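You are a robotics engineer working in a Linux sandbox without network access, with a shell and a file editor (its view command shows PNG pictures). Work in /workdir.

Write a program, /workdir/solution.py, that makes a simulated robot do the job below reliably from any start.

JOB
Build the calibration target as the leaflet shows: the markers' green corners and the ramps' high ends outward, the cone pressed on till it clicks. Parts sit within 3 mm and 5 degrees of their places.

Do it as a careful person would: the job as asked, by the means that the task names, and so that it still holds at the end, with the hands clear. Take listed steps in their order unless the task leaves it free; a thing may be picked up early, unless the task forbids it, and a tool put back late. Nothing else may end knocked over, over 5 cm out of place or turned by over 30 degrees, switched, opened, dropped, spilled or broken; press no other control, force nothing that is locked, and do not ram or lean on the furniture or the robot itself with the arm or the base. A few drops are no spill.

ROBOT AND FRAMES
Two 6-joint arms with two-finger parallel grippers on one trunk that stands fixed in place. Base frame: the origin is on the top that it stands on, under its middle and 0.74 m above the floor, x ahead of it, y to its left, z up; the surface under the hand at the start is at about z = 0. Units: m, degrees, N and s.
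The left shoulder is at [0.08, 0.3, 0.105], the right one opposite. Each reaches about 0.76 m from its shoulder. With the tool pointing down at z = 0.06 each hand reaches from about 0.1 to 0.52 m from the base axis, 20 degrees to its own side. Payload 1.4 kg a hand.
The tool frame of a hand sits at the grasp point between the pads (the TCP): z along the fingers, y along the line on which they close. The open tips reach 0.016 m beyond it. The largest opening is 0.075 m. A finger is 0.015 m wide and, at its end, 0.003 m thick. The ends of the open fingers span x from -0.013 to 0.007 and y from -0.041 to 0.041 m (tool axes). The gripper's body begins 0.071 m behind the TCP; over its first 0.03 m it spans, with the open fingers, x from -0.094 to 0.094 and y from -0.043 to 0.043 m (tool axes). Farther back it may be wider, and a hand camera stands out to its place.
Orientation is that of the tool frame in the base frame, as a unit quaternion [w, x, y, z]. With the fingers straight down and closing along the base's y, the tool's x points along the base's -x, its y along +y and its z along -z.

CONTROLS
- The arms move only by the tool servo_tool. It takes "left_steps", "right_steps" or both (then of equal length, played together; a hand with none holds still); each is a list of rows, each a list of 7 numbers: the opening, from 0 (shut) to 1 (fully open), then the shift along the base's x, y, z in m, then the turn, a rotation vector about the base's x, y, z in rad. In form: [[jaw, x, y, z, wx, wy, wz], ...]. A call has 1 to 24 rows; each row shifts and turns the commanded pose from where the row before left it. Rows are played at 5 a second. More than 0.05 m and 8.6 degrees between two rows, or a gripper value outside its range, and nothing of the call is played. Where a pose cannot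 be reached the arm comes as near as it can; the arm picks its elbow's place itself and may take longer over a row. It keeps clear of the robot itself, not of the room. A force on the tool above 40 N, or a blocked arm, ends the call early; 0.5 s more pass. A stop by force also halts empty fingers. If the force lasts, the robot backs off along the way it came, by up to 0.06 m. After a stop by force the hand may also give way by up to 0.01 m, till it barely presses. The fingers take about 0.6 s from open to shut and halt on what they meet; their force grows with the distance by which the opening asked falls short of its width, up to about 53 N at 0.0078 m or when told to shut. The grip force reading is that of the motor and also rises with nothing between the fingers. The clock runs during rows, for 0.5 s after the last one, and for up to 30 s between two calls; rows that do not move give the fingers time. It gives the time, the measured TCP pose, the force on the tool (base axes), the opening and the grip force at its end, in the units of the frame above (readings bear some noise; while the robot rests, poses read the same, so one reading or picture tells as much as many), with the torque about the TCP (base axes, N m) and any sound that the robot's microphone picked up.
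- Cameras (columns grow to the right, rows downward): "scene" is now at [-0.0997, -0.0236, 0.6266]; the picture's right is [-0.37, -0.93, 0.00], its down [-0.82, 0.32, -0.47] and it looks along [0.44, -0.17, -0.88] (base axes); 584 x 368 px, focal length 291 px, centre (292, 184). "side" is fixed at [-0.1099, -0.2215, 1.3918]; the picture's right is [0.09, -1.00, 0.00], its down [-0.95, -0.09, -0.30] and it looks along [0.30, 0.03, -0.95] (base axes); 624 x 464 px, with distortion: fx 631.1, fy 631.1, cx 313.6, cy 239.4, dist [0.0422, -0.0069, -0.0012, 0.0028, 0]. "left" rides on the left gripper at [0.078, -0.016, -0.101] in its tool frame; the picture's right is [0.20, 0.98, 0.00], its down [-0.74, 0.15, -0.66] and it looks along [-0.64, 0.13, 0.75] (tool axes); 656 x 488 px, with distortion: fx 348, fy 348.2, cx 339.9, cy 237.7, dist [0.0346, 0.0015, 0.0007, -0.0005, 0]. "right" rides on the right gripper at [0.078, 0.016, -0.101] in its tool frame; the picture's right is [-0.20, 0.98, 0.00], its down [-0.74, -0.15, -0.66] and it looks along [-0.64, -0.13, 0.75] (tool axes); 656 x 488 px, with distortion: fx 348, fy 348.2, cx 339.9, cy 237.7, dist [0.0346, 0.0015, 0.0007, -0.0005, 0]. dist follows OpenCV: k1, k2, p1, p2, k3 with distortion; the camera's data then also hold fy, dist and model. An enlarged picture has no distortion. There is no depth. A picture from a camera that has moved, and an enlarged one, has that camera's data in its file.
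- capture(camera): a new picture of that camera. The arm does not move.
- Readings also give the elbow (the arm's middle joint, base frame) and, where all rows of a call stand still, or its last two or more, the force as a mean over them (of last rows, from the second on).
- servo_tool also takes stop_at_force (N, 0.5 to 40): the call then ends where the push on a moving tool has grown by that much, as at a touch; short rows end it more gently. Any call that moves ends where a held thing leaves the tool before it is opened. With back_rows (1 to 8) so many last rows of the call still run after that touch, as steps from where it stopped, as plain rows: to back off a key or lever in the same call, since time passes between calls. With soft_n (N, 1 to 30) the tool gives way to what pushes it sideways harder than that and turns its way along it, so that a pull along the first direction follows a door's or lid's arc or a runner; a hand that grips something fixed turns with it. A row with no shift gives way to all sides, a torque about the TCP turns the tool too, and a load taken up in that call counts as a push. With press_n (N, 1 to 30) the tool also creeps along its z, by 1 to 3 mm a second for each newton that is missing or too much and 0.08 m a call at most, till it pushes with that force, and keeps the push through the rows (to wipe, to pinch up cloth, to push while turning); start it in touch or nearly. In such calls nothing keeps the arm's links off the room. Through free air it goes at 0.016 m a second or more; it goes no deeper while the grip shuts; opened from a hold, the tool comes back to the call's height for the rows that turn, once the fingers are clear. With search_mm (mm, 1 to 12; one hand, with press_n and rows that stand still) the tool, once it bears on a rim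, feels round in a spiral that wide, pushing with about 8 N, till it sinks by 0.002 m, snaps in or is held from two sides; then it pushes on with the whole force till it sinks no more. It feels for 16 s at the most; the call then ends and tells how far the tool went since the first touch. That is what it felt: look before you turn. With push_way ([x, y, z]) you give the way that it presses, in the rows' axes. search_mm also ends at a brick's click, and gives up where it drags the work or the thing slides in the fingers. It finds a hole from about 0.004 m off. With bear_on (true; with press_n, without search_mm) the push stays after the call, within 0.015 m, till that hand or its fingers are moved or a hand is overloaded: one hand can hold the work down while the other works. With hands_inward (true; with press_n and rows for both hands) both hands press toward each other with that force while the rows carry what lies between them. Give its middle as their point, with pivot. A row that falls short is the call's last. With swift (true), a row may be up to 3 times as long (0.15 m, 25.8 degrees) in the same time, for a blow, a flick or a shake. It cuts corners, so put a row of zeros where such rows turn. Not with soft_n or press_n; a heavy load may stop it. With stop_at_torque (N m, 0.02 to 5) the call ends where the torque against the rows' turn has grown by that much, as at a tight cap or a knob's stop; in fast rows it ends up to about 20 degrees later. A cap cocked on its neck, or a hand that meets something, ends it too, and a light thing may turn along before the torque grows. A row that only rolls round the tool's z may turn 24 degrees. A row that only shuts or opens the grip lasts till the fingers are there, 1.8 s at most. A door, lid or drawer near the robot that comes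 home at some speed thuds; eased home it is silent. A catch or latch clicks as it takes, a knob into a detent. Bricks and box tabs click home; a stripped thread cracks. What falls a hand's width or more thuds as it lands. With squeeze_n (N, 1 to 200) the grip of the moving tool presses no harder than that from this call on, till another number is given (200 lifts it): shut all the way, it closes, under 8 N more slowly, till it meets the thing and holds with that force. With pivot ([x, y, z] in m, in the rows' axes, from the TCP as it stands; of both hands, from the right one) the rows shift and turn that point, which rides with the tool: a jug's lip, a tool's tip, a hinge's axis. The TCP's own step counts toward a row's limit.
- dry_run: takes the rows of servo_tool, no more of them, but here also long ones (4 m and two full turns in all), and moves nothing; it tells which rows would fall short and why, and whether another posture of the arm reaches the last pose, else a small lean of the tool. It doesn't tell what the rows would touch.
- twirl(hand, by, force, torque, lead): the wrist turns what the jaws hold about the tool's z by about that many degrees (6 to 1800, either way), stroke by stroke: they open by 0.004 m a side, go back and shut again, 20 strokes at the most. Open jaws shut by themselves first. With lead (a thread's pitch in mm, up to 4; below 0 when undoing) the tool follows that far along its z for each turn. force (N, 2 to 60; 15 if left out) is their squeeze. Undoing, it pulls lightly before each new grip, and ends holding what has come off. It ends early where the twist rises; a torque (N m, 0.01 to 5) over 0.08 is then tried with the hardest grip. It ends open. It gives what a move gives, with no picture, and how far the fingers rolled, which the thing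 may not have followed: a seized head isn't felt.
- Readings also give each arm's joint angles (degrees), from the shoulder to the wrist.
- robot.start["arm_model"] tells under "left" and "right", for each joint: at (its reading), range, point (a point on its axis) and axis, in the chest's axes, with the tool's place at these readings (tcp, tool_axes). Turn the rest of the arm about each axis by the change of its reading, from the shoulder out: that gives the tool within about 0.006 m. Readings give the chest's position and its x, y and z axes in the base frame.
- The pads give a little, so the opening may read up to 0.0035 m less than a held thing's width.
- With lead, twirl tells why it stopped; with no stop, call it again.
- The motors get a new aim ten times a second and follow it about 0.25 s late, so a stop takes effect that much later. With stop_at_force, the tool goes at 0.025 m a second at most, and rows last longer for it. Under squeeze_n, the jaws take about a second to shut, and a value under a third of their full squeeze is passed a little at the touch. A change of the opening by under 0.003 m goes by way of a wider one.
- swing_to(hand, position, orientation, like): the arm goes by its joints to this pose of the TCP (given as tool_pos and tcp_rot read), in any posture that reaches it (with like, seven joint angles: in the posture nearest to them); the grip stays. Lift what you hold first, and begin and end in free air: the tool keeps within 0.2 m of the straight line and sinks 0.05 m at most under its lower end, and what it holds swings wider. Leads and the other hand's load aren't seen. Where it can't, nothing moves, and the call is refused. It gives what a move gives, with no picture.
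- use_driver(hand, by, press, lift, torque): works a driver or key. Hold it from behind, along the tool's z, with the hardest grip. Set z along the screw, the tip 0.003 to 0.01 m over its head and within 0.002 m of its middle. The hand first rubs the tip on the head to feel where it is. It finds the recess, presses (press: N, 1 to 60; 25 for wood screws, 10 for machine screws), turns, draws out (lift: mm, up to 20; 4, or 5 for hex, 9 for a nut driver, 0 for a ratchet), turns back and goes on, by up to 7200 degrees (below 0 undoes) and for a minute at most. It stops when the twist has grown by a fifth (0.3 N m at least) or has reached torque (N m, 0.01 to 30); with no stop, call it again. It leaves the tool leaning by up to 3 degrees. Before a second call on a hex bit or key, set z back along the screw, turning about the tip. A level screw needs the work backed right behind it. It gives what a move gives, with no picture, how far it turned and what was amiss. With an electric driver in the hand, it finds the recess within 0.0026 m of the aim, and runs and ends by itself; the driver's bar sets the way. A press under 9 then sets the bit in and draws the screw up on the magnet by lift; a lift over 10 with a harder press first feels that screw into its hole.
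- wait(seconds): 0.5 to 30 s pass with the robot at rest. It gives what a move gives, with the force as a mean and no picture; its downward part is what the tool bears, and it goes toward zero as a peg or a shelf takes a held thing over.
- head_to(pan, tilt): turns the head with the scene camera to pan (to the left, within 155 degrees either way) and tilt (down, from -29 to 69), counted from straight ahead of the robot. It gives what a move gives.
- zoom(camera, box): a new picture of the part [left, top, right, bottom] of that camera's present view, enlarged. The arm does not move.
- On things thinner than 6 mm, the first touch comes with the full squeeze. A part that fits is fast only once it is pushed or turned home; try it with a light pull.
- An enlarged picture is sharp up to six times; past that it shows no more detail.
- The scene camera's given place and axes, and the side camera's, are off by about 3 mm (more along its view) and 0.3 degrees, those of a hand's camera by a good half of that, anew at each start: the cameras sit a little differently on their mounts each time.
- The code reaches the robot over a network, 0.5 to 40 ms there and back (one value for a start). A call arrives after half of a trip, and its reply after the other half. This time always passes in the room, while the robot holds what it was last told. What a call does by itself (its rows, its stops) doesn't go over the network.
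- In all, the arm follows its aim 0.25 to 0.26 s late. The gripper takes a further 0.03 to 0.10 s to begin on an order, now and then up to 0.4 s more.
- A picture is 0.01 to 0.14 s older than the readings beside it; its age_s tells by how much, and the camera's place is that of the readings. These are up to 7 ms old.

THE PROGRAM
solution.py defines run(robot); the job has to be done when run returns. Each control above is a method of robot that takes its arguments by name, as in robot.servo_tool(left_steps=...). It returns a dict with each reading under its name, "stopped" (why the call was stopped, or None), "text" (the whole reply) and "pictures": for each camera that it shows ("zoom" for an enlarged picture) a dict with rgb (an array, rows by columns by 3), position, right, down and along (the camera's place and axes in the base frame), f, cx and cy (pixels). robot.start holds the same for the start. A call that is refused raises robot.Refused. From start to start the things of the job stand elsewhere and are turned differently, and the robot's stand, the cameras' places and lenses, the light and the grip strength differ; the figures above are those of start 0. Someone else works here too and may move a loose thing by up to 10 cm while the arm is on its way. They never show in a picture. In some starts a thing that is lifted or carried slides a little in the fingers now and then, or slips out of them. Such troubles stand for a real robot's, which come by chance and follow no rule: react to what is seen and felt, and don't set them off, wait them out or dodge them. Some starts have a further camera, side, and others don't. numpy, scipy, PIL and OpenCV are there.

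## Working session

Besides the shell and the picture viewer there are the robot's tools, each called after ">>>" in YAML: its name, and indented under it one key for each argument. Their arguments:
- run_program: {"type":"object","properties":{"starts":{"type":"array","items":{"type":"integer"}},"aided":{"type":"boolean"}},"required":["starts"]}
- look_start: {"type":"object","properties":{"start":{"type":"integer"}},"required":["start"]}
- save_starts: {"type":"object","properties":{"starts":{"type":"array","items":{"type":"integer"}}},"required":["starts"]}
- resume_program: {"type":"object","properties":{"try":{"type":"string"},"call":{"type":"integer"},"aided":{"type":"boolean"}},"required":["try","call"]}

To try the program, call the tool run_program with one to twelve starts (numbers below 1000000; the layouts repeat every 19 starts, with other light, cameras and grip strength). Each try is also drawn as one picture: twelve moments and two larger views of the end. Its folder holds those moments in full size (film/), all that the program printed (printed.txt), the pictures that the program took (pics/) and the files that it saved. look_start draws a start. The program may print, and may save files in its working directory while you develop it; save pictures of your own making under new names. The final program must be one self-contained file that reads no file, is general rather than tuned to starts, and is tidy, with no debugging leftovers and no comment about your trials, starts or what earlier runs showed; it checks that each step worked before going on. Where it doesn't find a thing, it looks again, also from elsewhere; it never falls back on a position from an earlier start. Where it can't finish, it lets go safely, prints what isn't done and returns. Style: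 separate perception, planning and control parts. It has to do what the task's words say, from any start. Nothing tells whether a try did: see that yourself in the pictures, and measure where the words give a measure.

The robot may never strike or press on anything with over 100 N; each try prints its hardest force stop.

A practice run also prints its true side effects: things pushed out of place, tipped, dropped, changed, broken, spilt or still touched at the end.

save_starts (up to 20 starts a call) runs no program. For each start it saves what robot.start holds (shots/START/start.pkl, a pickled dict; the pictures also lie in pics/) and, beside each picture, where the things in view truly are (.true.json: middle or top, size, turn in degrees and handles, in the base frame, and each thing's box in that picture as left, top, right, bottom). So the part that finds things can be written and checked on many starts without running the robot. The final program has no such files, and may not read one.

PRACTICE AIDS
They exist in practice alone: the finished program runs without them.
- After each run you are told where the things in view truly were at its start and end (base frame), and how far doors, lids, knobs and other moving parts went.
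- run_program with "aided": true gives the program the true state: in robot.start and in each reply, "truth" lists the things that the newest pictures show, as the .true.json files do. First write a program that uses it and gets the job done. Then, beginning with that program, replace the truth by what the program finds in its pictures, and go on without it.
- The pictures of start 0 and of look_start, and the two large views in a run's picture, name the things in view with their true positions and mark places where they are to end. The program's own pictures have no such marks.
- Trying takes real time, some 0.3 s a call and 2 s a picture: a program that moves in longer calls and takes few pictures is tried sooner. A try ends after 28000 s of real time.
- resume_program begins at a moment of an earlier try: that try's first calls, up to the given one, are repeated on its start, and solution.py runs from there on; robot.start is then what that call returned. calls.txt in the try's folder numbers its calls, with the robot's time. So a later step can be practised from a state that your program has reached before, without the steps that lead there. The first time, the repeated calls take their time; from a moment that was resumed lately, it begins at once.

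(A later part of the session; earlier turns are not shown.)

```bash
cd /workdir && cat src/50_control.py src/60_job.py; cat dev/build.py dev/devwrap.py dev/lib.py dev/sub.py dev/ov.py
```

```text
# ======================================================================================
# Control: moving soft joints precisely, and looking through a hand's camera
# ======================================================================================

BACKLASH = np.array([0.2, 0, 0, 0, 0.12, 0.05]) * DEG       # half of each joint's free play
RESOLUTION = np.array([0.04, 0.04, 0.04, 0.06, 0.08, 0.2]) * DEG


def tool_reading(reply, side):
    w, x, y, z = reply[side + "_tcp_rot"]
    return pose_of(reply[side + "_tool_pos"], Rotation.from_quat([x, y, z, w]).as_matrix())


class Friction:
    """Learns how far a joint stays behind its command: a bias, and a band against its direction.

    The first six states are the error of the commanded pose as this program has added it up.
    """

    def __init__(self):
        self.bias, self.band = np.zeros(6), np.array([0.22, 0.55, 0.47, 0.3, 0.3, 0.4]) * DEG
        self.cov = np.diag(np.r_[[0] * 6, [0.1 * DEG] * 6, [0.08 * DEG] * 6] ** 2)
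        self.lose_track(1.5 * MM, 0.4 * DEG)

    def lose_track(self, shift, turn):
        self.cov[:6, :6] += spread(shift, turn)

    def learn(self, jacobian, lag, directions, turn):
        """Takes in the lag of the joints that have a direction; gives the command's error."""
        drift = np.array([0.03, 0.1, 0.06, 0.04, 0.03, 0.03]) * DEG
        self.cov[6:, 6:] += np.diag(np.r_[drift, drift / 2] ** 2) * (0.05 + min(1, norm(turn) / (20 * DEG)))
        rate = np.c_[np.linalg.pinv(jacobian), np.eye(6), np.diag(directions)][directions != 0]
        surprise = np.clip(lag - self.bias - directions * self.band, -DEG, DEG)[directions != 0]
        gain = self.cov @ rate.T @ np.linalg.inv(rate @ self.cov @ rate.T + (0.18 * DEG) ** 2 * np.eye(len(rate)))
        self.cov = self.cov - gain @ rate @ self.cov
        error, bias, band = (gain @ surprise).reshape(3, 6)
        self.bias, self.band = self.bias + bias, np.clip(self.band + band, 0.1 * DEG, 1.2 * DEG)
        return error


class Arm:
    """One arm with its gripper and camera. Poses are true ones, in the frame of the bench."""

    def __init__(self, robot, side):
        self.robot, self.side = robot, side
        self.kinematics = Kinematics(robot.start["arm_model"][side], robot.start["chest position"])
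        self.model, self.friction = Calibration(self.kinematics), Friction()
        self.command = tool_reading(robot.start, side)
        self.mount = inverse(self.command) @ View(robot.start["pictures"][side]).pose
        self.shape = HandShape(self.mount[:3, 3])
        self.angles = self.kinematics.at        # of the links, beyond the joints' free play
        self.opening = FULL_OPENING             # as commanded
        self.held = None                        # the part in the fingers, in the tool frame
        self.read(robot.start)

    def read(self, reply):
        self.reply, self.width = reply, reply[self.side + "_grip_width"]
        self.read_pose(tool_reading(reply, self.side))

    def read_pose(self, reading):
        self.motors = self.kinematics.solve(reading)
        angles = np.clip(self.angles, self.motors - BACKLASH, self.motors + BACKLASH)
        self.model.forget(angles - self.angles)
        self.angles = angles

    @property
    def tool(self):
        return self.model.tool(self.angles)

    @property
    def body(self):
        return self.kinematics.body(self.kinematics.solve(self.tool))

    def points(self):
        """Surface points of the hand and of what it holds, in the tool frame."""
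        load = [apply(self.held.pose, self.held.kind.skin[::3, :3])] if self.held else []
        return np.vstack([self.shape.points(max(self.width, self.opening))] + load)

    # ---- moving

    def send(self, commands, **options):
        """Plays commanded poses as rows; tells whether all of them ran."""
        for first in range(0, len(commands), 24):
            poses = [self.command, *commands[first:first + 24]]
            rows = [[self.opening / FULL_OPENING, *step_between(a, b).tolist()] for a, b in zip(poses, poses[1:])]
            self.read(self.robot.servo_tool(**{self.side + "_steps": rows}, **options))
            self.command = poses[-1]
            if self.reply["stopped"] or "out of reach" in self.reply["text"]:
                self.command = tool_reading(self.reply, self.side)
                self.friction.lose_track(4 * MM, DEG)
                return False
        return True

    def follow(self, path, pace, free=True, push=0, **options):
        """Takes the links along a path at `pace` metres a row, leading each joint by its friction.

        Friction is learned from moves in `free` air; `push` adds a last row that far downward.
        """
        start, commanded = self.motors, self.kinematics.solve(self.command)
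        steps = [step_between(a, b) for a, b in itertools.pairwise(self.kinematics.chain(path)[0])]
        length = np.cumsum([0] + [max(norm(s[:3]) / pace, norm(s[3:]) / (6.5 * DEG)) + 1e-9 for s in steps])
        speeds = np.ones(int(length[-1]) + (3 if length[-1] > 1 else 1))
        speeds[[0, -1]] = 0.5, 0.25
        marks = np.r_[0, np.cumsum(speeds)] / speeds.sum() * length[-1]
        rows = np.stack([np.interp(marks, length, joint) for joint in path.T], 1)
        moving = np.ptp(rows, axis=0) > RESOLUTION
        directions = np.sign(np.diff(rows, axis=0) + 1e-6 * (rows[-1] - rows[0])) * moving
        leading = rows[1:] + self.friction.bias + directions * (BACKLASH + self.friction.band)
        commands = list(self.kinematics.chain(np.where(moving, leading, commanded))[0])
        commands += [shifted(commands[-1], -push * EZ)]
        if not self.send(commands, **options):
            return False
        note_move(self, path, directions[-1])  #D
        if free:
            lag = self.kinematics.solve(self.command) - self.motors
            error = self.friction.learn(self.kinematics.jacobian(self.motors), lag, directions[-1], self.motors - start)
            self.command = stepped(self.command, -error)
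        return True

    def slide_to(self, goal, pace=12 * MM, **options):
        """Moves the tool in a straight line."""
        step = step_between(self.tool, goal)
        path = self.model.solve(stepped(self.tool, np.linspace(0, 1, 9)[:, None] * step))
        if self.kinematics.room(path[-1]) < -DEG:
            raise Trouble("the pose is out of reach")
        return self.follow(path - path[0] + self.angles, pace, **options)

    def rise(self, height, **options):
        return self.slide_to(shifted(self.tool, height * EZ), **options)

    def travel(self, terrain, goal):
        if not self.follow(travel_path(self, terrain, self.points(), goal), 28 * MM):
            raise Trouble(f"the {self.side} arm was stopped on its way: {self.reply['stopped']}")

    def relax(self):
        """The commanded pose at which the arm pushes nowhere."""
        return self.kinematics.chain(self.motors + self.friction.bias)[0]

    def set_jaws(self, opening, rows=3):
        self.opening = min(opening, FULL_OPENING)
        self.send([self.relax()] * rows)

    # ---- looking

    def look(self, points=None):
        """A picture from the hand's camera; with points, enlarged around them."""
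        if points is None:
            view = View(self.robot.capture(camera=self.side)["pictures"][self.side])
            self.lens = view
        else:
            self.lens.pose = self.camera
            pixels = self.lens.project(points)
            size = self.lens.size * np.clip(1.15 * (np.ptp(pixels, axis=0) / self.lens.size).max(), 0.25, 0.9)
            corner = np.clip((pixels.min(0) + pixels.max(0) - size) / 2, 0, self.lens.size - size)
            view = View(self.robot.zoom(camera=self.side, box=np.r_[corner, corner + size].tolist())["pictures"]["zoom"])
        self.read_pose(view.pose @ inverse(self.mount))
        note_rest(self, view)  #D
        view.pose = self.camera
        return view

    @property
    def camera(self):
        return self.tool @ inverse(self.model.fingers) @ self.mount

    def load(self):
        """What the hand holds, in the frame of the bench."""
        return Thing(self.held.kind, self.tool @ self.held.pose)

    def in_the_picture(self):
        return fingers_at(self.tool, self.width) + [Thing(PALM, self.tool)] + ([self.load()] if self.held else [])

    def sight(self, view, things, others, looseness=spread(0.05 * MM, 0.02 * DEG), least=0.3):
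        found = self.model.sight(self.angles, view, things, others + self.in_the_picture(), looseness, least)
        view.pose = self.camera
        return found

    def find_fingers(self):
        """Measures where the open fingers are before the camera; gives the match's quality."""
        tool = self.tool
        fingers = fingers_at(tool, self.width)
        view = self.look(np.vstack([finger.contour(self.camera[:3, 3])[:, :3] for finger in fingers]))
        match = locate(view, fingers, [], view.eye, spread(1.7 * MM, 0.17 * DEG))
        note_match(view, fingers, [], view.eye, match, match.cov)  #D
        return quality(match), self.model.fingers @ inverse(tool) @ motion(match.step, view.eye) @ tool

    def find_load(self, looseness):
        """Measures how the part lies in the fingers; tells whether it was found."""
        tool, load = self.tool, self.load()
        pivot = apply(tool, 8 * MM * EZ)
        view = self.look(load.centre + 1.3 * (apply(load.pose, load.kind.corners) - load.centre))
        cov = spread(looseness * np.array([1, 0.3, 1]) * MM, looseness * np.array([0.5, 2, 0.5]) * DEG, tool[:3, :3])
        match = locate(view, [load], fingers_at(tool, self.width), pivot, cov)
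        note_match(view, [load], fingers_at(tool, self.width), pivot, match, cov, tool[:3, :3])  #D
        if quality(match) > 0.3:
            self.held = Thing(load.kind, inverse(tool) @ motion(match.step, pivot) @ load.pose)
        return quality(match) > 0.3
# ======================================================================================
# The job
# ======================================================================================

PARKING = {"left": (25, 0.26), "right": (-120, 0.32)}       # azimuth and distance from the arm's base


def pose_around(arm, azimuth, distance, height, lean=0, roll=0):
    heading = rot(EZ * azimuth)
    return pose_of(arm.kinematics.base + heading @ [distance, 0, height], heading @ rot(-EY * lean) @ rot(EZ * roll) @ DOWN)


def nearest_spin(kind, goal, pose):
    """The goal pose of a part, spun about its axis to be nearest to its pose if it is round."""
    if kind.symmetry:
        return goal
    return pose_of(goal[:3, 3], turn_onto(pose[:3, 2], goal[:3, 2]) @ pose[:3, :3])


class Job:
    def __init__(self, robot):
        self.bench = Bench(robot)
        self.arms = [Arm(robot, side) for side in ("right", "left")]
        self.calibrated = set()

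    def terrain(self, arm, *left_out):
        others = [other.body for other in self.arms if other is not arm]
        return Terrain(self.bench.things(*left_out) + others + [MAST, Thing(SHOULDER, pose_of(arm.kinematics.base))])

    def park(self, arm):
        azimuth, distance = PARKING[arm.side]
        goal = pose_around(arm, azimuth * DEG, distance, 0.16, 15 * DEG)
        if norm(goal[:3, 3] - arm.tool[:3, 3]) > 0.04:
            arm.travel(self.terrain(arm), goal)

    def calibrate(self, arm):
        """Learns the arm's errors from a few looks at the nearest large fixture."""
        self.calibrated.add(arm)
        base = arm.kinematics.base
        target = min(self.bench.supports, key=lambda thing: norm(thing.centre - base) - thing.kind.radius)
        azimuth = np.arctan2(*(target.centre - base)[1::-1])
        finger_fits = [arm.find_fingers()] if arm.look() else []
        for turn, distance, height, lean, roll in ((0, 0.25, 0.18, 10, 0), (-20, 0.3, 0.15, 5, 50), (15, 0.3, 0.15, 5, -50)):
            arm.travel(self.terrain(arm), pose_around(arm, azimuth + turn * DEG, distance, height, lean * DEG, roll * DEG))
            view = arm.look()
            for _ in range(2 if turn == 0 else 1):
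                arm.sight(view, [target] + self.bench.things(target, *self.bench.easels), self.bench.easels)
            finger_fits.append(arm.find_fingers())
        arm.model.fingers = max(finger_fits, key=lambda fit: fit[0])[1]

    def choose(self, seats):
        """The plan for the first seat, with the part that leaves the best choice for the others."""
        kind = seats[0].kind
        seats = [seat for seat in seats if seat.kind is kind]
        parts = [part for part in self.bench.parts if part.kind is kind]
        if not parts:
            raise Trouble(f"no {kind.name} is in sight")
        plans = {}
        for (j, part), arm in itertools.product(enumerate(parts), self.arms):
            terrain = self.terrain(arm, part)
            for i, seat in enumerate(seats):
                plan = best_grasp(arm, terrain, part, self.bench.pose_in(seat))
                plans[i, j] = min(plans.get((i, j), plan), plan, key=lambda p: p.cost)
        costs = np.array([[min(plans[i, j].cost, 100) for j in range(len(parts))] for i in range(len(seats))])
        note("costs", costs.tolist())  #D
        order = min(itertools.permutations(range(len(parts))), key=lambda js: sum(row[j] for row, j in zip(costs, js)))
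        if not np.isfinite(plans[0, order[0]].cost):
            raise Trouble(f"no grasp takes the {kind.name} to its place")
        return plans[0, order[0]]

    def spot(self, arm, part, distance):
        """Looks at a part through the hand's camera and updates its pose."""
        view = arm.look()
        near = [thing for thing in self.bench.supports if norm(thing.centre - part.centre) < thing.kind.radius + 0.1]
        if near:
            arm.sight(view, near, self.bench.things(*near), sliding(0.4 * MM, 0.1 * DEG))
        found = arm.sight(view, [part], self.bench.things(part), sliding(distance, 3 * DEG), 0.4)
        if not found:
            raise Trouble(f"the {part.kind.name} is not where it was")
        part.pose = nearest_spin(part.kind, found[0].pose, part.pose)

    def pick(self, plan):
        arm, part = plan.arm, plan.part
        arm.opening = min(plan.width + 2 * GAP, FULL_OPENING)
        arm.travel(self.terrain(arm), shifted(part.pose @ plan.grasp, HOVER * EZ))
        self.spot(arm, part, 3 * MM)
        arm.slide_to(shifted(part.pose @ plan.grasp, 6 * MM * EZ))
        self.spot(arm, part, 1.5 * MM)
        for _ in range(3):
            arm.slide_to(part.pose @ plan.grasp)
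            note("grasp error", step_between(arm.tool, part.pose @ plan.grasp) / UNITS)  #D
            if norm(step_between(arm.tool, part.pose @ plan.grasp)[:3]) < 0.8 * MM:
                break
        arm.set_jaws(0)
        note("closed", arm.width, arm.reply[arm.side + "_grasp_force"], step_between(arm.tool, part.pose @ plan.grasp) / UNITS)  #D
        if abs(arm.width - plan.width) > 5 * MM:
            raise Trouble(f"the fingers missed the {part.kind.name}")
        self.bench.parts.remove(part)
        arm.held = Thing(part.kind, inverse(arm.tool) @ part.pose)
        arm.find_load(1)  #D
        note_truth(arm)  #D
        arm.rise(HOVER, free=False)
        note_truth(arm)  #D

    def place(self, plan, seat):
        arm, kind = plan.arm, plan.part.kind

        def aim(height):
            return shifted(nearest_spin(kind, plan.goal, arm.load().pose), height * EZ) @ inverse(arm.held.pose)

        arm.travel(self.terrain(arm), shifted(plan.goal @ plan.grasp, (kind.depth + 15 * MM) * EZ))
        for attempt in range(6):
            if not arm.find_load(3 if attempt == 0 else 1):
                raise Trouble(f"the {kind.name} is not in the fingers")
            arm.sight(arm.look(), [self.bench.plate], self.bench.things(self.bench.plate))
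            note_truth(arm)  #D
            error = step_between(arm.load().pose, aim(kind.depth + 3 * MM) @ arm.held.pose)
            note("align error", error / UNITS)  #D
            if attempt and norm(error[:2]) < 0.5 * MM and norm(error[3:]) < DEG:
                break
            arm.slide_to(aim(kind.depth + max(5 - attempt, 2) * MM))
        arm.slide_to(aim(0), 5 * MM, free=False, push=3 * MM)
        note("insert error", step_between(arm.tool, aim(0)) / UNITS, arm.reply[arm.side + "_contact_force"])  #D
        note_truth(arm)  #D
        if kind is CONE:
            for _ in range(8):
                arm.send([shifted(arm.command, -4 * MM * EZ)])
                note("press", step_between(arm.tool, aim(0)) / UNITS, arm.reply[arm.side + "_contact_force"])  #D
                if "click" in arm.reply["text"]:
                    break
        arm.send([arm.relax()])
        arm.find_load(1)
        note_truth(arm)  #D
        self.bench.seated[seat], arm.held = Thing(kind, plan.goal), None
        arm.set_jaws(plan.width + 2 * GAP, 2)
        arm.rise(max(HOVER, kind.depth + 15 * MM))

    def run(self):
        for arm in self.arms:
            azimuth = np.arctan2(*(arm.tool[:3, 3] - arm.kinematics.base)[1::-1])
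            arm.slide_to(pose_around(arm, azimuth, 0.3, 0.17, 15 * DEG), 25 * MM)
            self.park(arm)
        bodies = [arm.body for arm in self.arms]
        self.bench.find_parts(bodies, self.bench.find_fixtures(bodies))
        note_bench(self.bench)  #D
        for step in STEPS:
            while seats := [seat for seat in step if seat not in self.bench.seated]:
                plan = self.choose(seats)
                for arm in self.arms:
                    if arm is not plan.arm:
                        self.park(arm)
                if plan.arm not in self.calibrated:
                    self.calibrate(plan.arm)
                    continue
                note_plan(plan, seats[0])  #D
                self.pick(plan)
                self.place(plan, seats[0])
        for arm in self.arms:
            self.park(arm)


def run(robot):
    Job(robot).run()
import glob,sys
final=len(sys.argv)>1 and sys.argv[1]=='final'
s='\n\n\n'.join(open(f).read().strip('\n') for f in sorted(glob.glob('/workdir/src/*.py')))+'\n'
if final: s=''.join(l for l in s.splitlines(True) if not l.rstrip().endswith('#D'))
else:
    s+='\n\n'+open('/workdir/dev/devwrap.py').read()
    for f in sys.argv[1:]: s+='\n'+open(f).read()
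compile(s,'solution.py','exec');open('/workdir/solution.py','w').write(s);print(len(s.splitlines()),'lines')
# ---- development wrapper
import time as _time, pickle as _pickle, traceback as _tb, os as _os
UNITS = np.r_[[MM]*3, [DEG]*3]
_S = dict(n=0, t=0, truth=None, log=None, k=0, bench=None, t0=_time.time(), moves=[], fixes=[], world=np.eye(4), views=[])
def _fmt(a):
    if isinstance(a, (float, np.floating)): return f"{a:.4f}".rstrip('0') if abs(a) < 0.7 else f"{a:.2f}"
    if isinstance(a, np.ndarray) and a.ndim == 1 and len(a) == 6: return '[' + ' '.join(f"{x:.2f}" for x in a) + ']'
    if isinstance(a, (np.ndarray, list, tuple)): return '[' + ' '.join(_fmt(x) for x in a) + ']'
    return str(a)
def note(*a):
    if _S['log'] is None: _S['log'] = open('log.txt', 'w')
    _S['log'].write(f"{_S['n']} {_S['t']:.0f}s " + ' '.join(_fmt(x) for x in a) + '\n'); _S['log'].flush()
def _draw(view, things, im, col, others=None):
    c = view.outline(things, others)[0]
    p = np.round(view.project(c[:, :3])).astype(int); p = p[view.contains(p)]
    im[p[:, 1], p[:, 0]] = col
def note_view(view, things, tag):
    im = np.ascontiguousarray(view.rgb[..., ::-1])
    if things: _draw(view, things, im, (0, 255, 0))
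    cv2.imwrite(f"v{_S['n']:04d}_{tag}.jpg", im, [cv2.IMWRITE_JPEG_QUALITY, 88, cv2.IMWRITE_JPEG_SAMPLING_FACTOR, cv2.IMWRITE_JPEG_SAMPLING_FACTOR_444])
def _pack(ts): return [(t.kind.name if t.kind.name != 'finger' else 'finger%d' % (1 if t.kind is FINGERS[1] else -1), t.pose) for t in ts if t.kind.name != 'arm']
def note_match(view, things, others, pivot, match, cov, axes=np.eye(3)):
    A = np.kron(np.eye(2), axes)
    note('  see', things[0].kind.name, len(things), 'step', A.T @ match.step / UNITS, 'sd0', np.round(np.sqrt(np.trace(cov[:3, :3])) / MM, 1), 'sd', np.sqrt(np.diag(A.T @ match.cov @ A)) / UNITS, f"e{match.edges:.2f} c{match.colours:.2f} s{match.seen:.2f}")
    _S['views'].append(dict(n=getattr(view, 'n', _S['n']), pose=view.pose, focal=view.focal, middle=view.middle, dist=view.distortion, things=_pack(things), others=_pack(others), pivot=pivot, cov=cov, match=tuple(match)))
def note_rest(arm, view):
    view.n = _S['n']
    e = step_between(arm.kinematics.chain(arm.motors)[0] @ arm.mount, view.pose) / UNITS
    if norm(e[:3]) > 0.8: note('  not at rest', e)
    _S['fixes'].append(dict(n=_S['n'], side=arm.side, motors=arm.motors, angles=arm.angles, given=view.pose, truth=_S['truth'], width=arm.width))
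def note_move(arm, path, d):
    lag = arm.kinematics.solve(arm.command) - arm.motors
    e = step_between(arm.model.tool(path[-1]), arm.tool) / UNITS
    note('    move', np.round(norm(step_between(*arm.model.tool(path[[0, -1]]))[:3]) / MM, 1), 'err', e, 'dq', (arm.angles - path[-1]) / DEG, ''.join('-0+'[int(x) + 1] for x in d))
    _S['moves'].append(dict(n=_S['n'], side=arm.side, start=path[0], goal=path[-1], d=d, lag=lag, motors=arm.motors, bias=arm.friction.bias, band=arm.friction.band))
def note_bench(b):
    _S['bench'] = b; _S['world'] = pose_of([0.285, -0.2, 0]) @ inverse(b.plate.pose)
    for t in b.things(): note('thing', t.kind.name, (_S['world'] @ t.pose)[:3, 3], np.round(rotvec((_S['world'] @ t.pose)[:3, :3]) / DEG, 1))
    note('plate', b.plate.pose[:3, 3], rotvec(b.plate.pose[:3, :3]) / DEG)
def note_truth(arm):
    if not _S['truth'] or not arm.held: return
    t = Thing(arm.held.kind, _S['world'] @ arm.load().pose)
    c = [x for x in _S['truth'] if norm(np.array(x['centre']) - t.centre) < 0.02]
    if c:
        x = min(c, key=lambda x: norm(np.array(x['centre']) - t.centre))
        note('  TRUTH', x['name'], 'mine-true', np.round((t.centre - x['centre']) / MM, 1), 'tilt', x.get('tilt'), np.round(angle_between(t.pose[:3, 2], EZ) / DEG, 1), 'yaw', x.get('yaw'), np.round(np.arctan2(-t.pose[1, 0], -t.pose[0, 0]) / DEG, 1), x['centre'])
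def note_plan(p, seat):
    tool = p.part.pose @ p.grasp
    note('PLAN', getattr(seat, 'name', seat), p.arm.side, 'cost', p.cost, 'from', p.part.pose[:3, 3], 'tilt', round(np.arcsin(-p.grasp[2, 0]) / DEG), 'q', p.arm.model.solve(tool) / DEG, p.arm.model.solve(p.goal @ p.grasp) / DEG, 'real', round(_time.time() - _S['t0']))
class _Rec:
    def __init__(s, r): s.r = r; s.start = r.start; s.Refused = r.Refused
    def __getattr__(s, name):
        def call(**k):
            _S['n'] += 1
            r = getattr(s.r, name)(**k)
            _S['t'] = r.get('time', _S['t']); _S['truth'] = r.get('truth', _S['truth'])
            extra = {a: b for a, b in r.items() if not (a.startswith(('left_', 'right_', 'chest', 'head')) or 'joints allow' in a or a in ('text', 'time', 'truth', 'pictures')) and b}
            if extra and name not in ('capture', 'zoom'): note('REPLY', extra)
            return r
        return call
_run = run
def run(robot):
    try: _run(_Rec(robot))
    except BaseException:
        note(_tb.format_exc()); print(_tb.format_exc()[-300:])
    note('END real', round(_time.time() - _S['t0']), 'cpu', round(_time.process_time()))
    _pickle.dump({**{k: _S[k] for k in ('moves', 'fixes', 'world', 'views')}, 'start': {k: v for k, v in robot.start.items() if k != 'pictures'}}, open('log.pkl', 'wb'))
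import glob,sys
sys.path.insert(0,'/workdir/dev')
from util import *
for _f in sorted(glob.glob('/workdir/src/*.py')):
    exec(compile(open(_f).read(),_f,'exec'),globals())
def draw(view,things,im=None,col=(0,255,0),others=None,k=1):
    if im is None:
        im=bgr(view.rgb).copy()
        if k!=1: im=cv2.resize(im,None,fx=k,fy=k,interpolation=cv2.INTER_CUBIC)
    for t in things:
        c=view.outline([t],others)[0]
        for p in (view.project(c[:,:3])+.5)*k-.5:
            x,y=int(round(p[0])),int(round(p[1]))
            if 0<=x<im.shape[1] and 0<=y<im.shape[0]: im[y,x]=col
    return im
exec(compile(open('/workdir/dev/devwrap.py').read(),'devwrap','exec'),globals())
_S['log']=sys.stdout
def note_view(*a): pass
def sub(f,a,b):
    import glob
    f=glob.glob(f'/workdir/src/{f}*')[0] if not '/' in f else f
    s=open(f).read();assert s.count(a)==1,(s.count(a),a);open(f,'w').write(s.replace(a,b))
def between(f,a,b,new):
    import glob
    f=glob.glob(f'/workdir/src/{f}*')[0] if not '/' in f else f
    s=open(f).read();assert s.count(a)==1,(s.count(a),a);i=s.index(a);j=s.index(b,i+1) if b else len(s);open(f,'w').write(s[:i]+new+s[j:])
# overlay: python3 dev/ov.py rundir out cols scale n1 n2 ...
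import sys,os,json;sys.path.insert(0,'/workdir/dev')
from lib import *
KINDS={k.name:k for k in [PLATE,LEAFLET,PALM]+TRAYS+PART_KINDS};KINDS['finger1']=FINGERS[1];KINDS['finger-1']=FINGERS[-1]
def picfiles(run):
    calls=[l.split() for l in open(run+'/calls.txt')];ns=[int(c[0]) for c in calls if c[3] in('capture','zoom')]
    fs=sorted([f for f in glob.glob(run+'/pics/*.png')+glob.glob(run+'/pics/*.jpg') if not os.path.basename(f).startswith('000')],key=lambda f:int(os.path.basename(f).split('_')[0]))
    return dict(zip(ns,fs))
def unpack(ts): return [Thing(KINDS[n],p) for n,p in ts if n in KINDS]
def viewof(d,files):
    v=View(dict(rgb=bgr(cv2.imread(files[d['n']])),position=d['pose'][:3,3],right=d['pose'][:3,0],down=d['pose'][:3,1],along=d['pose'][:3,2],f=d['focal'][0],fy=d['focal'][1],cx=d['middle'][0]+.5,cy=d['middle'][1]+.5,dist=d['dist']))
    return v
if __name__=='__main__':
    run=sys.argv[1];L=load(run+'/log.pkl');F=picfiles(run);ims=[];labs=[]
    for n in map(int,sys.argv[5:]):
        im=cv2.imread(F[n])
        for d in L['views']:
            if d['n']==n: im=draw(viewof(d,F),moved(unpack(d['things']),d['match'][0],d['pivot']),im,others=unpack(d['others']))
        ims.append(im);labs.append(str(n))
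    mont(ims,sys.argv[2],int(sys.argv[3]),float(sys.argv[4]),labs)
```

```bash
cd /workdir && rm -f dev/an1.pkl dev/an2.pkl dev/an6.pkl && cat dev/b_parts.py dev/bundle.py dev/t_plan.py dev/util.py && df -h . && nproc && free -g && ls runs/008_start21 runs/008_start21/film | head -50; grep -E "PLAN|thing|plate \[|costs" runs/008_start21/log.txt | head -70
```

```text
import sys;sys.path.insert(0,'dev')
from bundle import *
runs=sys.argv[2:]
def seated(name):
    out=[]
    for run in runs:
        L=load(run+'/log.pkl');F=picfiles(run);last=None
        for d in L['views']:
            if d['things'][0][0]=='base plate' and len(d['things'])==1: last=d
            if d['things'][0][0]==name and d['dist'] is None and last is not None:
                pose=motion(d['match'][0],d['pivot'])@d['things'][0][1];P=last['things'][0][1]
                for s in sum(STEPS,[]):
                    g=P@s.on_plate
                    if s.kind.name==name and norm(g[:3,3]-pose[:3,3])<5*MM:
                        v=viewof(last,F);m=refine(v,[Thing(PLATE,P)],unpack(last['others']),last['pivot'],spread(3*MM,0.5*DEG),last['match'][0],1)
                        C=motion(m.step,last['pivot'])@inverse(motion(last['match'][0],last['pivot']))
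                        d['known']=C@nearest_spin(s.kind,g,pose);out.append((d,F))
    return out
def cone(r,h,top,rt): return Kind('c',[Turned(r,0.15,r,h),Turned(r,h,rt,top,(1,))],symmetry=0)
def disc(r,rt,rb,zb,z0):
    return Kind('d',[Turned(r,z0,r,11.4,(0,)),Turned(r,11.4,rt,12,(1,))],np.vstack([circle(rb*MM,z*MM*EZ,24) for z in(zb,)]),symmetry=0,recess=1.0)
def disc1(r,z0,z1,rb): return Kind('d',[Turned(r,z0,r,z1)],circle(rb*MM,11*MM*EZ,24),symmetry=0,recess=.7)
def post(rf,z0,zf,rs,rb,zb): return Kind('p',[Turned(4.7,-12,4.7,0,()),Turned(rf,z0,rf,zf),Turned(rs,zf,rs,zb-10,()),Ball(rb,zb)],symmetry=0)
def spin(rf,z0,zf,rs,z1,rt,z2): return Kind('s',[Turned(4.7,-12,4.7,0,()),Turned(rf,z0,rf,zf),Turned(rs,zf,rs,z1,(1,)),Turned(rs,z1,rt,z2,(1,))])
def marker(h,z0,z1,c,zc,t):
    pl=[(-c,0,c,0),(0,-c,0,c),(c,c,0,c),(c,c,c,0),(-c,-c,0,-c),(-c,-c,-c,0),(c,t,t,c)]
    return Kind('m',[box(h,h,z0,z1),box(6.1,6.1,-11,0)],np.vstack([line(np.r_[e[:2],zc]*MM,np.r_[e[2:],zc]*MM,MM) for e in pl]))
def ramp(hx,hy,z0,hi,lo,p,pz):
    foot=rectangle(hx,hy,0)
    return Kind('r',[block(foot+z0*EZ,foot+np.where(foot[:,:1]>0,hi,lo)*EZ),box(p,p,pz,0)])
J={'cone':(cone,dict(r=11,h=12.1,top=32,rt=.8)),'spindle':(spin,dict(rf=11.97,z0=0.1,zf=3.7,rs=6.01,z1=50.1,rt=4.15,z2=52.1)),
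'corner marker':(marker,dict(h=18.9,z0=0.1,z1=13.85,c=18.01,zc=14.1,t=.3)),'ramp block':(ramp,dict(hx=18.9,hy=13.9,z0=0.1,hi=31.5,lo=9.9,p=6.3,pz=-11))}
for n,r in(('large',28),('medium',22),('small',16)): J[n+' step disc']=(disc1,dict(r=r-.12,z0=.3,z1=11.7,rb=6.4))
for n,z in(('red',70.4),('blue',50.4),('yellow',30.4)): J[n+' ball post']=(post,dict(rf=15.35,z0=0.1,zf=4.2,rs=7,rb=12.5,zb=z))
for n,(mk,par) in J.items():
    if sys.argv[1]!='all' and sys.argv[1] not in n: continue
    D=seated(n);print(n)
    if D:
        bundle(lambda:KINDS[n],{},[],D,1,spread(3*MM,4*DEG))
        p,V=bundle(mk,par,list(par),D,6,spread([.5*MM,.5*MM,.4*MM],.7*DEG),sig=0.3)
        bundle(lambda:mk(**p),{},[],D,1,spread(3*MM,4*DEG))
from ov import *
def gather(runs,test):
    out=[]
    for run in runs:
        L=load(run+'/log.pkl');F=picfiles(run)
        for d in L['views']:
            if test(d): d['world']=L['world'];d['run']=run;out.append((d,F))
    return out
def bundle(make,par,free,data,iters=5,prior=None,sig=0.5):
    V=[]
    for d,F in data:
        v=viewof(d,F);pose=d.get('known',motion(d['match'][0],d['pivot'])@d['things'][0][1]);V.append([v,pose,unpack(d['others']),np.zeros(6),d])
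    cov=prior if prior is not None else spread(3*MM,2*DEG);par0=dict(par)
    for it in range(iters):
        kind=make(**par);kinds=[make(**{**par,k:par[k]+1e-4}) for k in free]
        H=np.eye(len(free))/sig**2;g=-np.array([par[k]-par0[k] for k in free])/sig**2;sc=[]
        for e in V:
            v,pose,oth,step,d=e;piv=pose[:3,3]
            m=refine(v,[Thing(kind,pose)],oth,piv,cov,step,3 if it==0 else 0);e[3]=m.step;sc.append(m.edges)
            t=moved([Thing(kind,pose)],m.step,piv)[0];c=t.contour(v.eye)
            ok=v.unhidden(c[:,:3],[t],-0.2*MM);ok[ok]=v.in_sight(c[ok,:3],oth)
            px,n=v.flatten(c[ok]);off,cl=v.edges_near(px,n,3);w=cl*np.exp(-.5*(off/1.0)**2);b=w.argmax(1);ar=np.arange(len(px));off=off[ar,b];w=w[ar,b]/1.8**2
            cs=[Thing(k,t.pose).contour(v.eye) for k in kinds]
            if any(len(x)!=len(c) for x in cs): continue
            Jp=np.stack([((v.project(x[ok,:3])-px)*n).sum(1)/1e-4 for x in cs],1) if free else np.zeros((len(px),0))
            P=c[ok,:3];rate=np.stack([((v.project(P+1e-5*u)-px)*n).sum(1)/1e-5 for u in np.eye(3)],1);J=np.c_[rate,np.cross(P-piv,rate)]
            Pi=np.linalg.inv(cov);A=(J.T*w)@J+Pi;B=(Jp.T*w)@J;K=B@np.linalg.inv(A)
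            H+=(Jp.T*w)@Jp-K@B.T;g+=(Jp.T*w)@off-K@((J.T*w)@off-Pi@m.step)
        dx=np.linalg.solve(H,g)
        for k,x in zip(free,dx): par[k]+=1.3*x
        if it in(0,iters-1): print(len(V),'score %.3f'%np.mean(sc),' '.join(f'{k}={par[k]:.2f}' for k in free))
    S=np.array([e[3] for e in V]);hor=unit([(e[0].eye-e[1][:3,3])*[1,1,0] for e in V])
    print('  mean step',(S.mean(0)/UNITS).round(2),'sd',(S.std(0)/UNITS).round(2),'toward camera',round((S[:,:3]*hor).sum(1).mean()/MM,2))
    return par,V
import sys,time;sys.path.insert(0,'dev')
from lib import *
import lib
class R: pass
st=int(sys.argv[1])
r=R();r.start=load(f'shots/{st%19}/start.pkl');L=load(f'runs/005_start{st}/log.pkl')
job=Job(r);b=job.bench
b.camera.turn_to=lambda p:View(L['whole']);b.camera.look=lambda p,d:b.camera.corrected(L['mos'])
for a in job.arms:
    az,d=PARKING[a.side];a.angles=a.model.solve(pose_around(a,az*DEG,d,0.16,15*DEG));print(a.angles/DEG)
bodies=[a.body for a in job.arms]
b.find_parts(bodies,b.find_fixtures(bodies));note_bench(b)
for step in STEPS:
    while seats:=[s for s in step if s not in b.seated]:
        t0=time.time();p=job.choose(seats);note_plan(p,seats[0]);t1=time.time();a=p.arm
        a.width=a.opening=p.width+2*GAP
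        path=travel_path(a,job.terrain(a),a.points(),shifted(p.part.pose@p.grasp,HOVER*EZ));a.angles=path[-1]
        b.parts.remove(p.part);a.held=Thing(p.part.kind,inverse(p.grasp))
        path=travel_path(a,job.terrain(a),a.points(),shifted(p.goal@p.grasp,(p.part.kind.depth+15*MM)*EZ));a.angles=path[-1]
        b.seated[seats[0]]=Thing(p.part.kind,p.goal);a.held=None;print('times',round(t1-t0,1),round(time.time()-t1,1))
import sys,pickle,numpy as np,cv2
sys.path.insert(0,'/workdir/dev'); sys.path.insert(0,'/workdir')
from mont import mont
np.set_printoptions(precision=4,suppress=True,linewidth=170)
def proj(c,P):
    d=np.asarray(P)-c['position'];z=d@c['along'];x=d@c['right']/z;y=d@c['down']/z
    if 'dist' in c:
        k1,k2,p1,p2,k3=c['dist'];r=x*x+y*y;g=1+r*(k1+r*(k2+r*k3))
        x,y=x*g+2*p1*x*y+p2*(r+2*x*x),y*g+p1*(r+2*y*y)+2*p2*x*y
    return np.stack([c['cx']+c['f']*x,c['cy']+c.get('fy',c['f'])*y],-1)
def ortho(c,x0,x1,y0,y1,z,res):
    X,Y=np.meshgrid(np.arange(x1,x0,-res),np.arange(y1,y0,-res),indexing='ij')
    uv=(proj(c,np.stack([X,Y,0*X+z],-1))-0.5).astype(np.float32)
    return cv2.remap(c['rgb'],uv[...,0],uv[...,1],cv2.INTER_CUBIC)
def bgr(a): return np.ascontiguousarray(a[...,::-1])
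def load(p): return pickle.load(open(p,'rb'))
Filesystem      Size  Used Avail Use% Mounted on
/dev/vda        252G  2.5G   79G   4% /
2
               total        used        free      shared  buff/cache   available
Mem:               3           0           3           0           0           3
Swap:              0           0           0
runs/008_start21:
calls.txt
film
film.png
log.pkl
log.txt
pics
printed.txt
solution.py
v0015_survey.jpg

runs/008_start21/film:
00_0s.png
01_42s.png
02_67s.png
03_90s.png
04_114s.png
05_145s.png
06_191s.png
07_240s.png
08_299s.png
09_377s.png
10_465s.png
11_568s.png
15 12s thing base plate [0.285 -0.2 0.] [0. 0. 0.]
15 12s thing post tray [0.2521 0.0854 -0.] [-0. -0. -0.]
15 12s thing block tray [0.2619 -0.4959 0.] [-0. -0. -0.]
15 12s thing spindle stand [0.3654 0.0151 0.] [-0. -0. 0.1]
15 12s thing leaflet [0.5421 -0.2028 0.] [-0. -0. -16.80]
15 12s thing red ball post [0.2826 0.0856 0.018] [-0. -0. -0.1]
15 12s thing red ball post [0.2826 0.0275 0.018] [-0. -0. -0.1]
15 12s thing blue ball post [0.2224 0.0857 0.018] [-0. -0. -0.1]
15 12s thing blue ball post [0.2826 0.1437 0.018] [-0. -0. -0.1]
15 12s thing yellow ball post [0.2224 0.0276 0.018] [-0. -0. -0.1]
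15 12s thing yellow ball post [0.2225 0.1438 0.018] [-0. -0. -0.1]
15 12s thing ramp block [0.226 -0.5669 0.018] [-0. -0. 89.90]
15 12s thing ramp block [0.2986 -0.4965 0.018] [0. -0. -179.70]
15 12s thing corner marker [0.2985 -0.5669 0.018] [-0. -0. 0.1]
15 12s thing corner marker [0.2262 -0.4261 0.018] [-0. -0. 90.00]
15 12s thing corner marker [0.2985 -0.4263 0.018] [-0. 0. 180.00]
15 12s thing corner marker [0.2261 -0.4965 0.018] [-0. 0. 179.60]
15 12s thing cone [0.4102 0.099 0.] [-0. -0. -0.1]
15 12s thing large step disc [0.4063 -0.5406 0.] [-0. -0. -0.1]
15 12s thing medium step disc [0.4769 0.0602 0.] [-0. -0. -0.1]
15 12s thing small step disc [0.3949 -0.3822 0.] [-0. -0. -0.1]
15 12s thing spindle [0.3654 0.0154 0.018] [-0. -0. -0.1]
15 12s plate [0.2911 -0.201 -0.] [0.0003 0.0009 0.1342]
15 12s costs [[0.99]]
27 60s costs [[0.95]]
27 60s PLAN spindle at row 0, column 0 right cost 0.95 from [0.3711 0.0146 0.018] tilt 10 q [45.24 39.35 66.51 65.21 89.40 -0.24] [22.58 -3.47 121.07 53.36 90.63 6.86] real 99
61 90s costs [[0.6987]]
61 90s PLAN large step disc at row 0, column 0 right cost 0.6987 from [0.4132 -0.5413 -0.] tilt 10 q [-34.14 36.96 78.62 54.95 88.81 -4.54] [23.54 -2.35 124.13 49.17 88.39 -6.97] real 143
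84 118s costs [[2.94]]
84 118s PLAN medium step disc at row 0, column 0 right cost 2.94 from [0.4824 0.0597 0.] tilt 30 q [39.83 47.44 63.61 39.21 87.07 -5.04] [25.39 -22.63 140.03 33.84 94.76 8.35] real 176
117 149s costs [[1.06]]
117 149s PLAN small step disc at row 0, column 0 right cost 1.06 from [0.4014 -0.3829 0.] tilt 5 q [-14.04 25.17 97.94 52.61 89.62 0.61] [23.87 1.10 115.41 59.44 89.00 -6.59] real 224
142 174s costs [[4.36]]
142 174s PLAN cone at row 0, column 0 right cost 4.36 from [0.4157 0.0983 -0.] tilt 25 q [47.36 47.84 61.68 46.24 84.29 -12.05] [22.19 -18.93 130.84 44.09 86.25 -7.77] real 267
174 206s costs [[1.37 0.96] [1.37 0.96]]
174 206s PLAN red ball post at row 1, column -1 right cost 1.37 from [0.288 0.0846 0.018] tilt 15 q [59.34 34.85 65.81 64.78 89.32 -1.06] [7.93 -0.58 110.71 55.81 87.63 -7.38] real 331
201 234s costs [[1.59 2.13] [1.51 2.03]]
201 234s PLAN yellow ball post at row -1, column -1 right cost 1.59 from [0.228 0.0265 0.018] tilt 10 q [61.41 21.96 94.24 59.55 98.51 60.48] [11.19 -20.33 135.85 57.89 96.26 40.05] real 375
225 262s costs [[0.94 2.63] [0.82 2.16]]
225 262s PLAN blue ball post at row 1, column 0 right cost 0.94 from [0.2279 0.0846 0.018] tilt 10 q [66.29 33.23 72.52 64.75 90.81 5.64] [20.33 7.31 106.41 59.15 83.36 -39.92] real 415
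257 293s costs [[0.96]]
257 293s PLAN red ball post at row 1, column 1 right cost 0.96 from [0.2882 0.0265 0.018] tilt 15 q [54.88 22.98 83.85 58.86 87.88 -5.52] [28.38 7.49 102.11 56.22 88.74 -2.26] real 465
288 319s costs [[1.99]]
288 319s PLAN yellow ball post at row -1, column 0 right cost 1.99 from [0.2278 0.1426 0.018] tilt 20 q [71.06 41.09 64.19 63.36 105.86 53.97] [32.69 -23.79 138.52 49.22 100.00 30.57] real 509
307 341s costs [[2.17]]
307 341s PLAN blue ball post at row -1, column 1 right cost 2.17 from [0.2879 0.1427 0.018] tilt 25 q [62.85 37.02 67.93 50.20 90.76 2.08] [44.31 -21.99 133.99 44.60 95.46 12.40] real 540
340 370s costs [[20.39 100.00 0.79 1.27] [0.6409 2.21 8.86 4.95] [0.98 2.17 2.08 2.80] [1.09 1.01 0.89 1.38]]
340 370s PLAN corner marker at row 1, column 2 right cost 1.27 from [0.2329 -0.4976 0.018] tilt 5 q [-52.88 4.52 119.85 52.29 92.22 36.80] [39.85 23.98 92.83 60.90 85.62 -50.64] real 584
372 408s costs [[0.6264 2.23 8.74] [0.97 2.19 2.07] [1.08 1.01 0.88]]
372 408s PLAN corner marker at row -1, column 2 right cost 0.6264 from [0.3055 -0.5679 0.018] tilt 5 q [-45.04 24.90 93.55 58.66 85.69 -45.48] [54.43 7.08 115.22 54.48 86.32 -35.96] real 640
408 444s costs [[2.68 100.00] [2.65 2.69]]
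408 444s PLAN ramp block at row 0, column 2 right cost 2.68 from [0.233 -0.568 0.018] tilt 25 q [-63.41 5.85 118.82 44.02 67.52 -61.65] [48.13 2.18 121.32 39.74 108.02 44.63] real 697
432 474s costs [[2.18 2.06] [1.00 0.89]]
432 474s PLAN corner marker at row 1, column -2 right cost 2.06 from [0.3051 -0.4272 0.018] tilt 15 q [-28.08 -0.51 124.87 43.19 82.71 -27.79] [-4.11 6.39 115.10 60.39 75.06 -94.84] real 744
451 498s costs [[1.00]]
451 498s PLAN corner marker at row -1, column -2 right cost 1.00 from [0.2328 -0.4272 0.018] tilt 5 q [-32.71 -5.80 130.36 52.39 86.91 -33.41] [3.92 -20.38 139.50 61.76 84.93 -86.85] real 779
484 529s costs [[2.68]]
484 529s PLAN ramp block at row 0, column -2 right cost 2.68 from [0.3054 -0.4975 0.018] tilt 20 q [-41.17 4.73 119.72 41.09 76.92 -40.68] [-8.46 -5.19 127.30 61.77 70.56 -99.90] real 832
```

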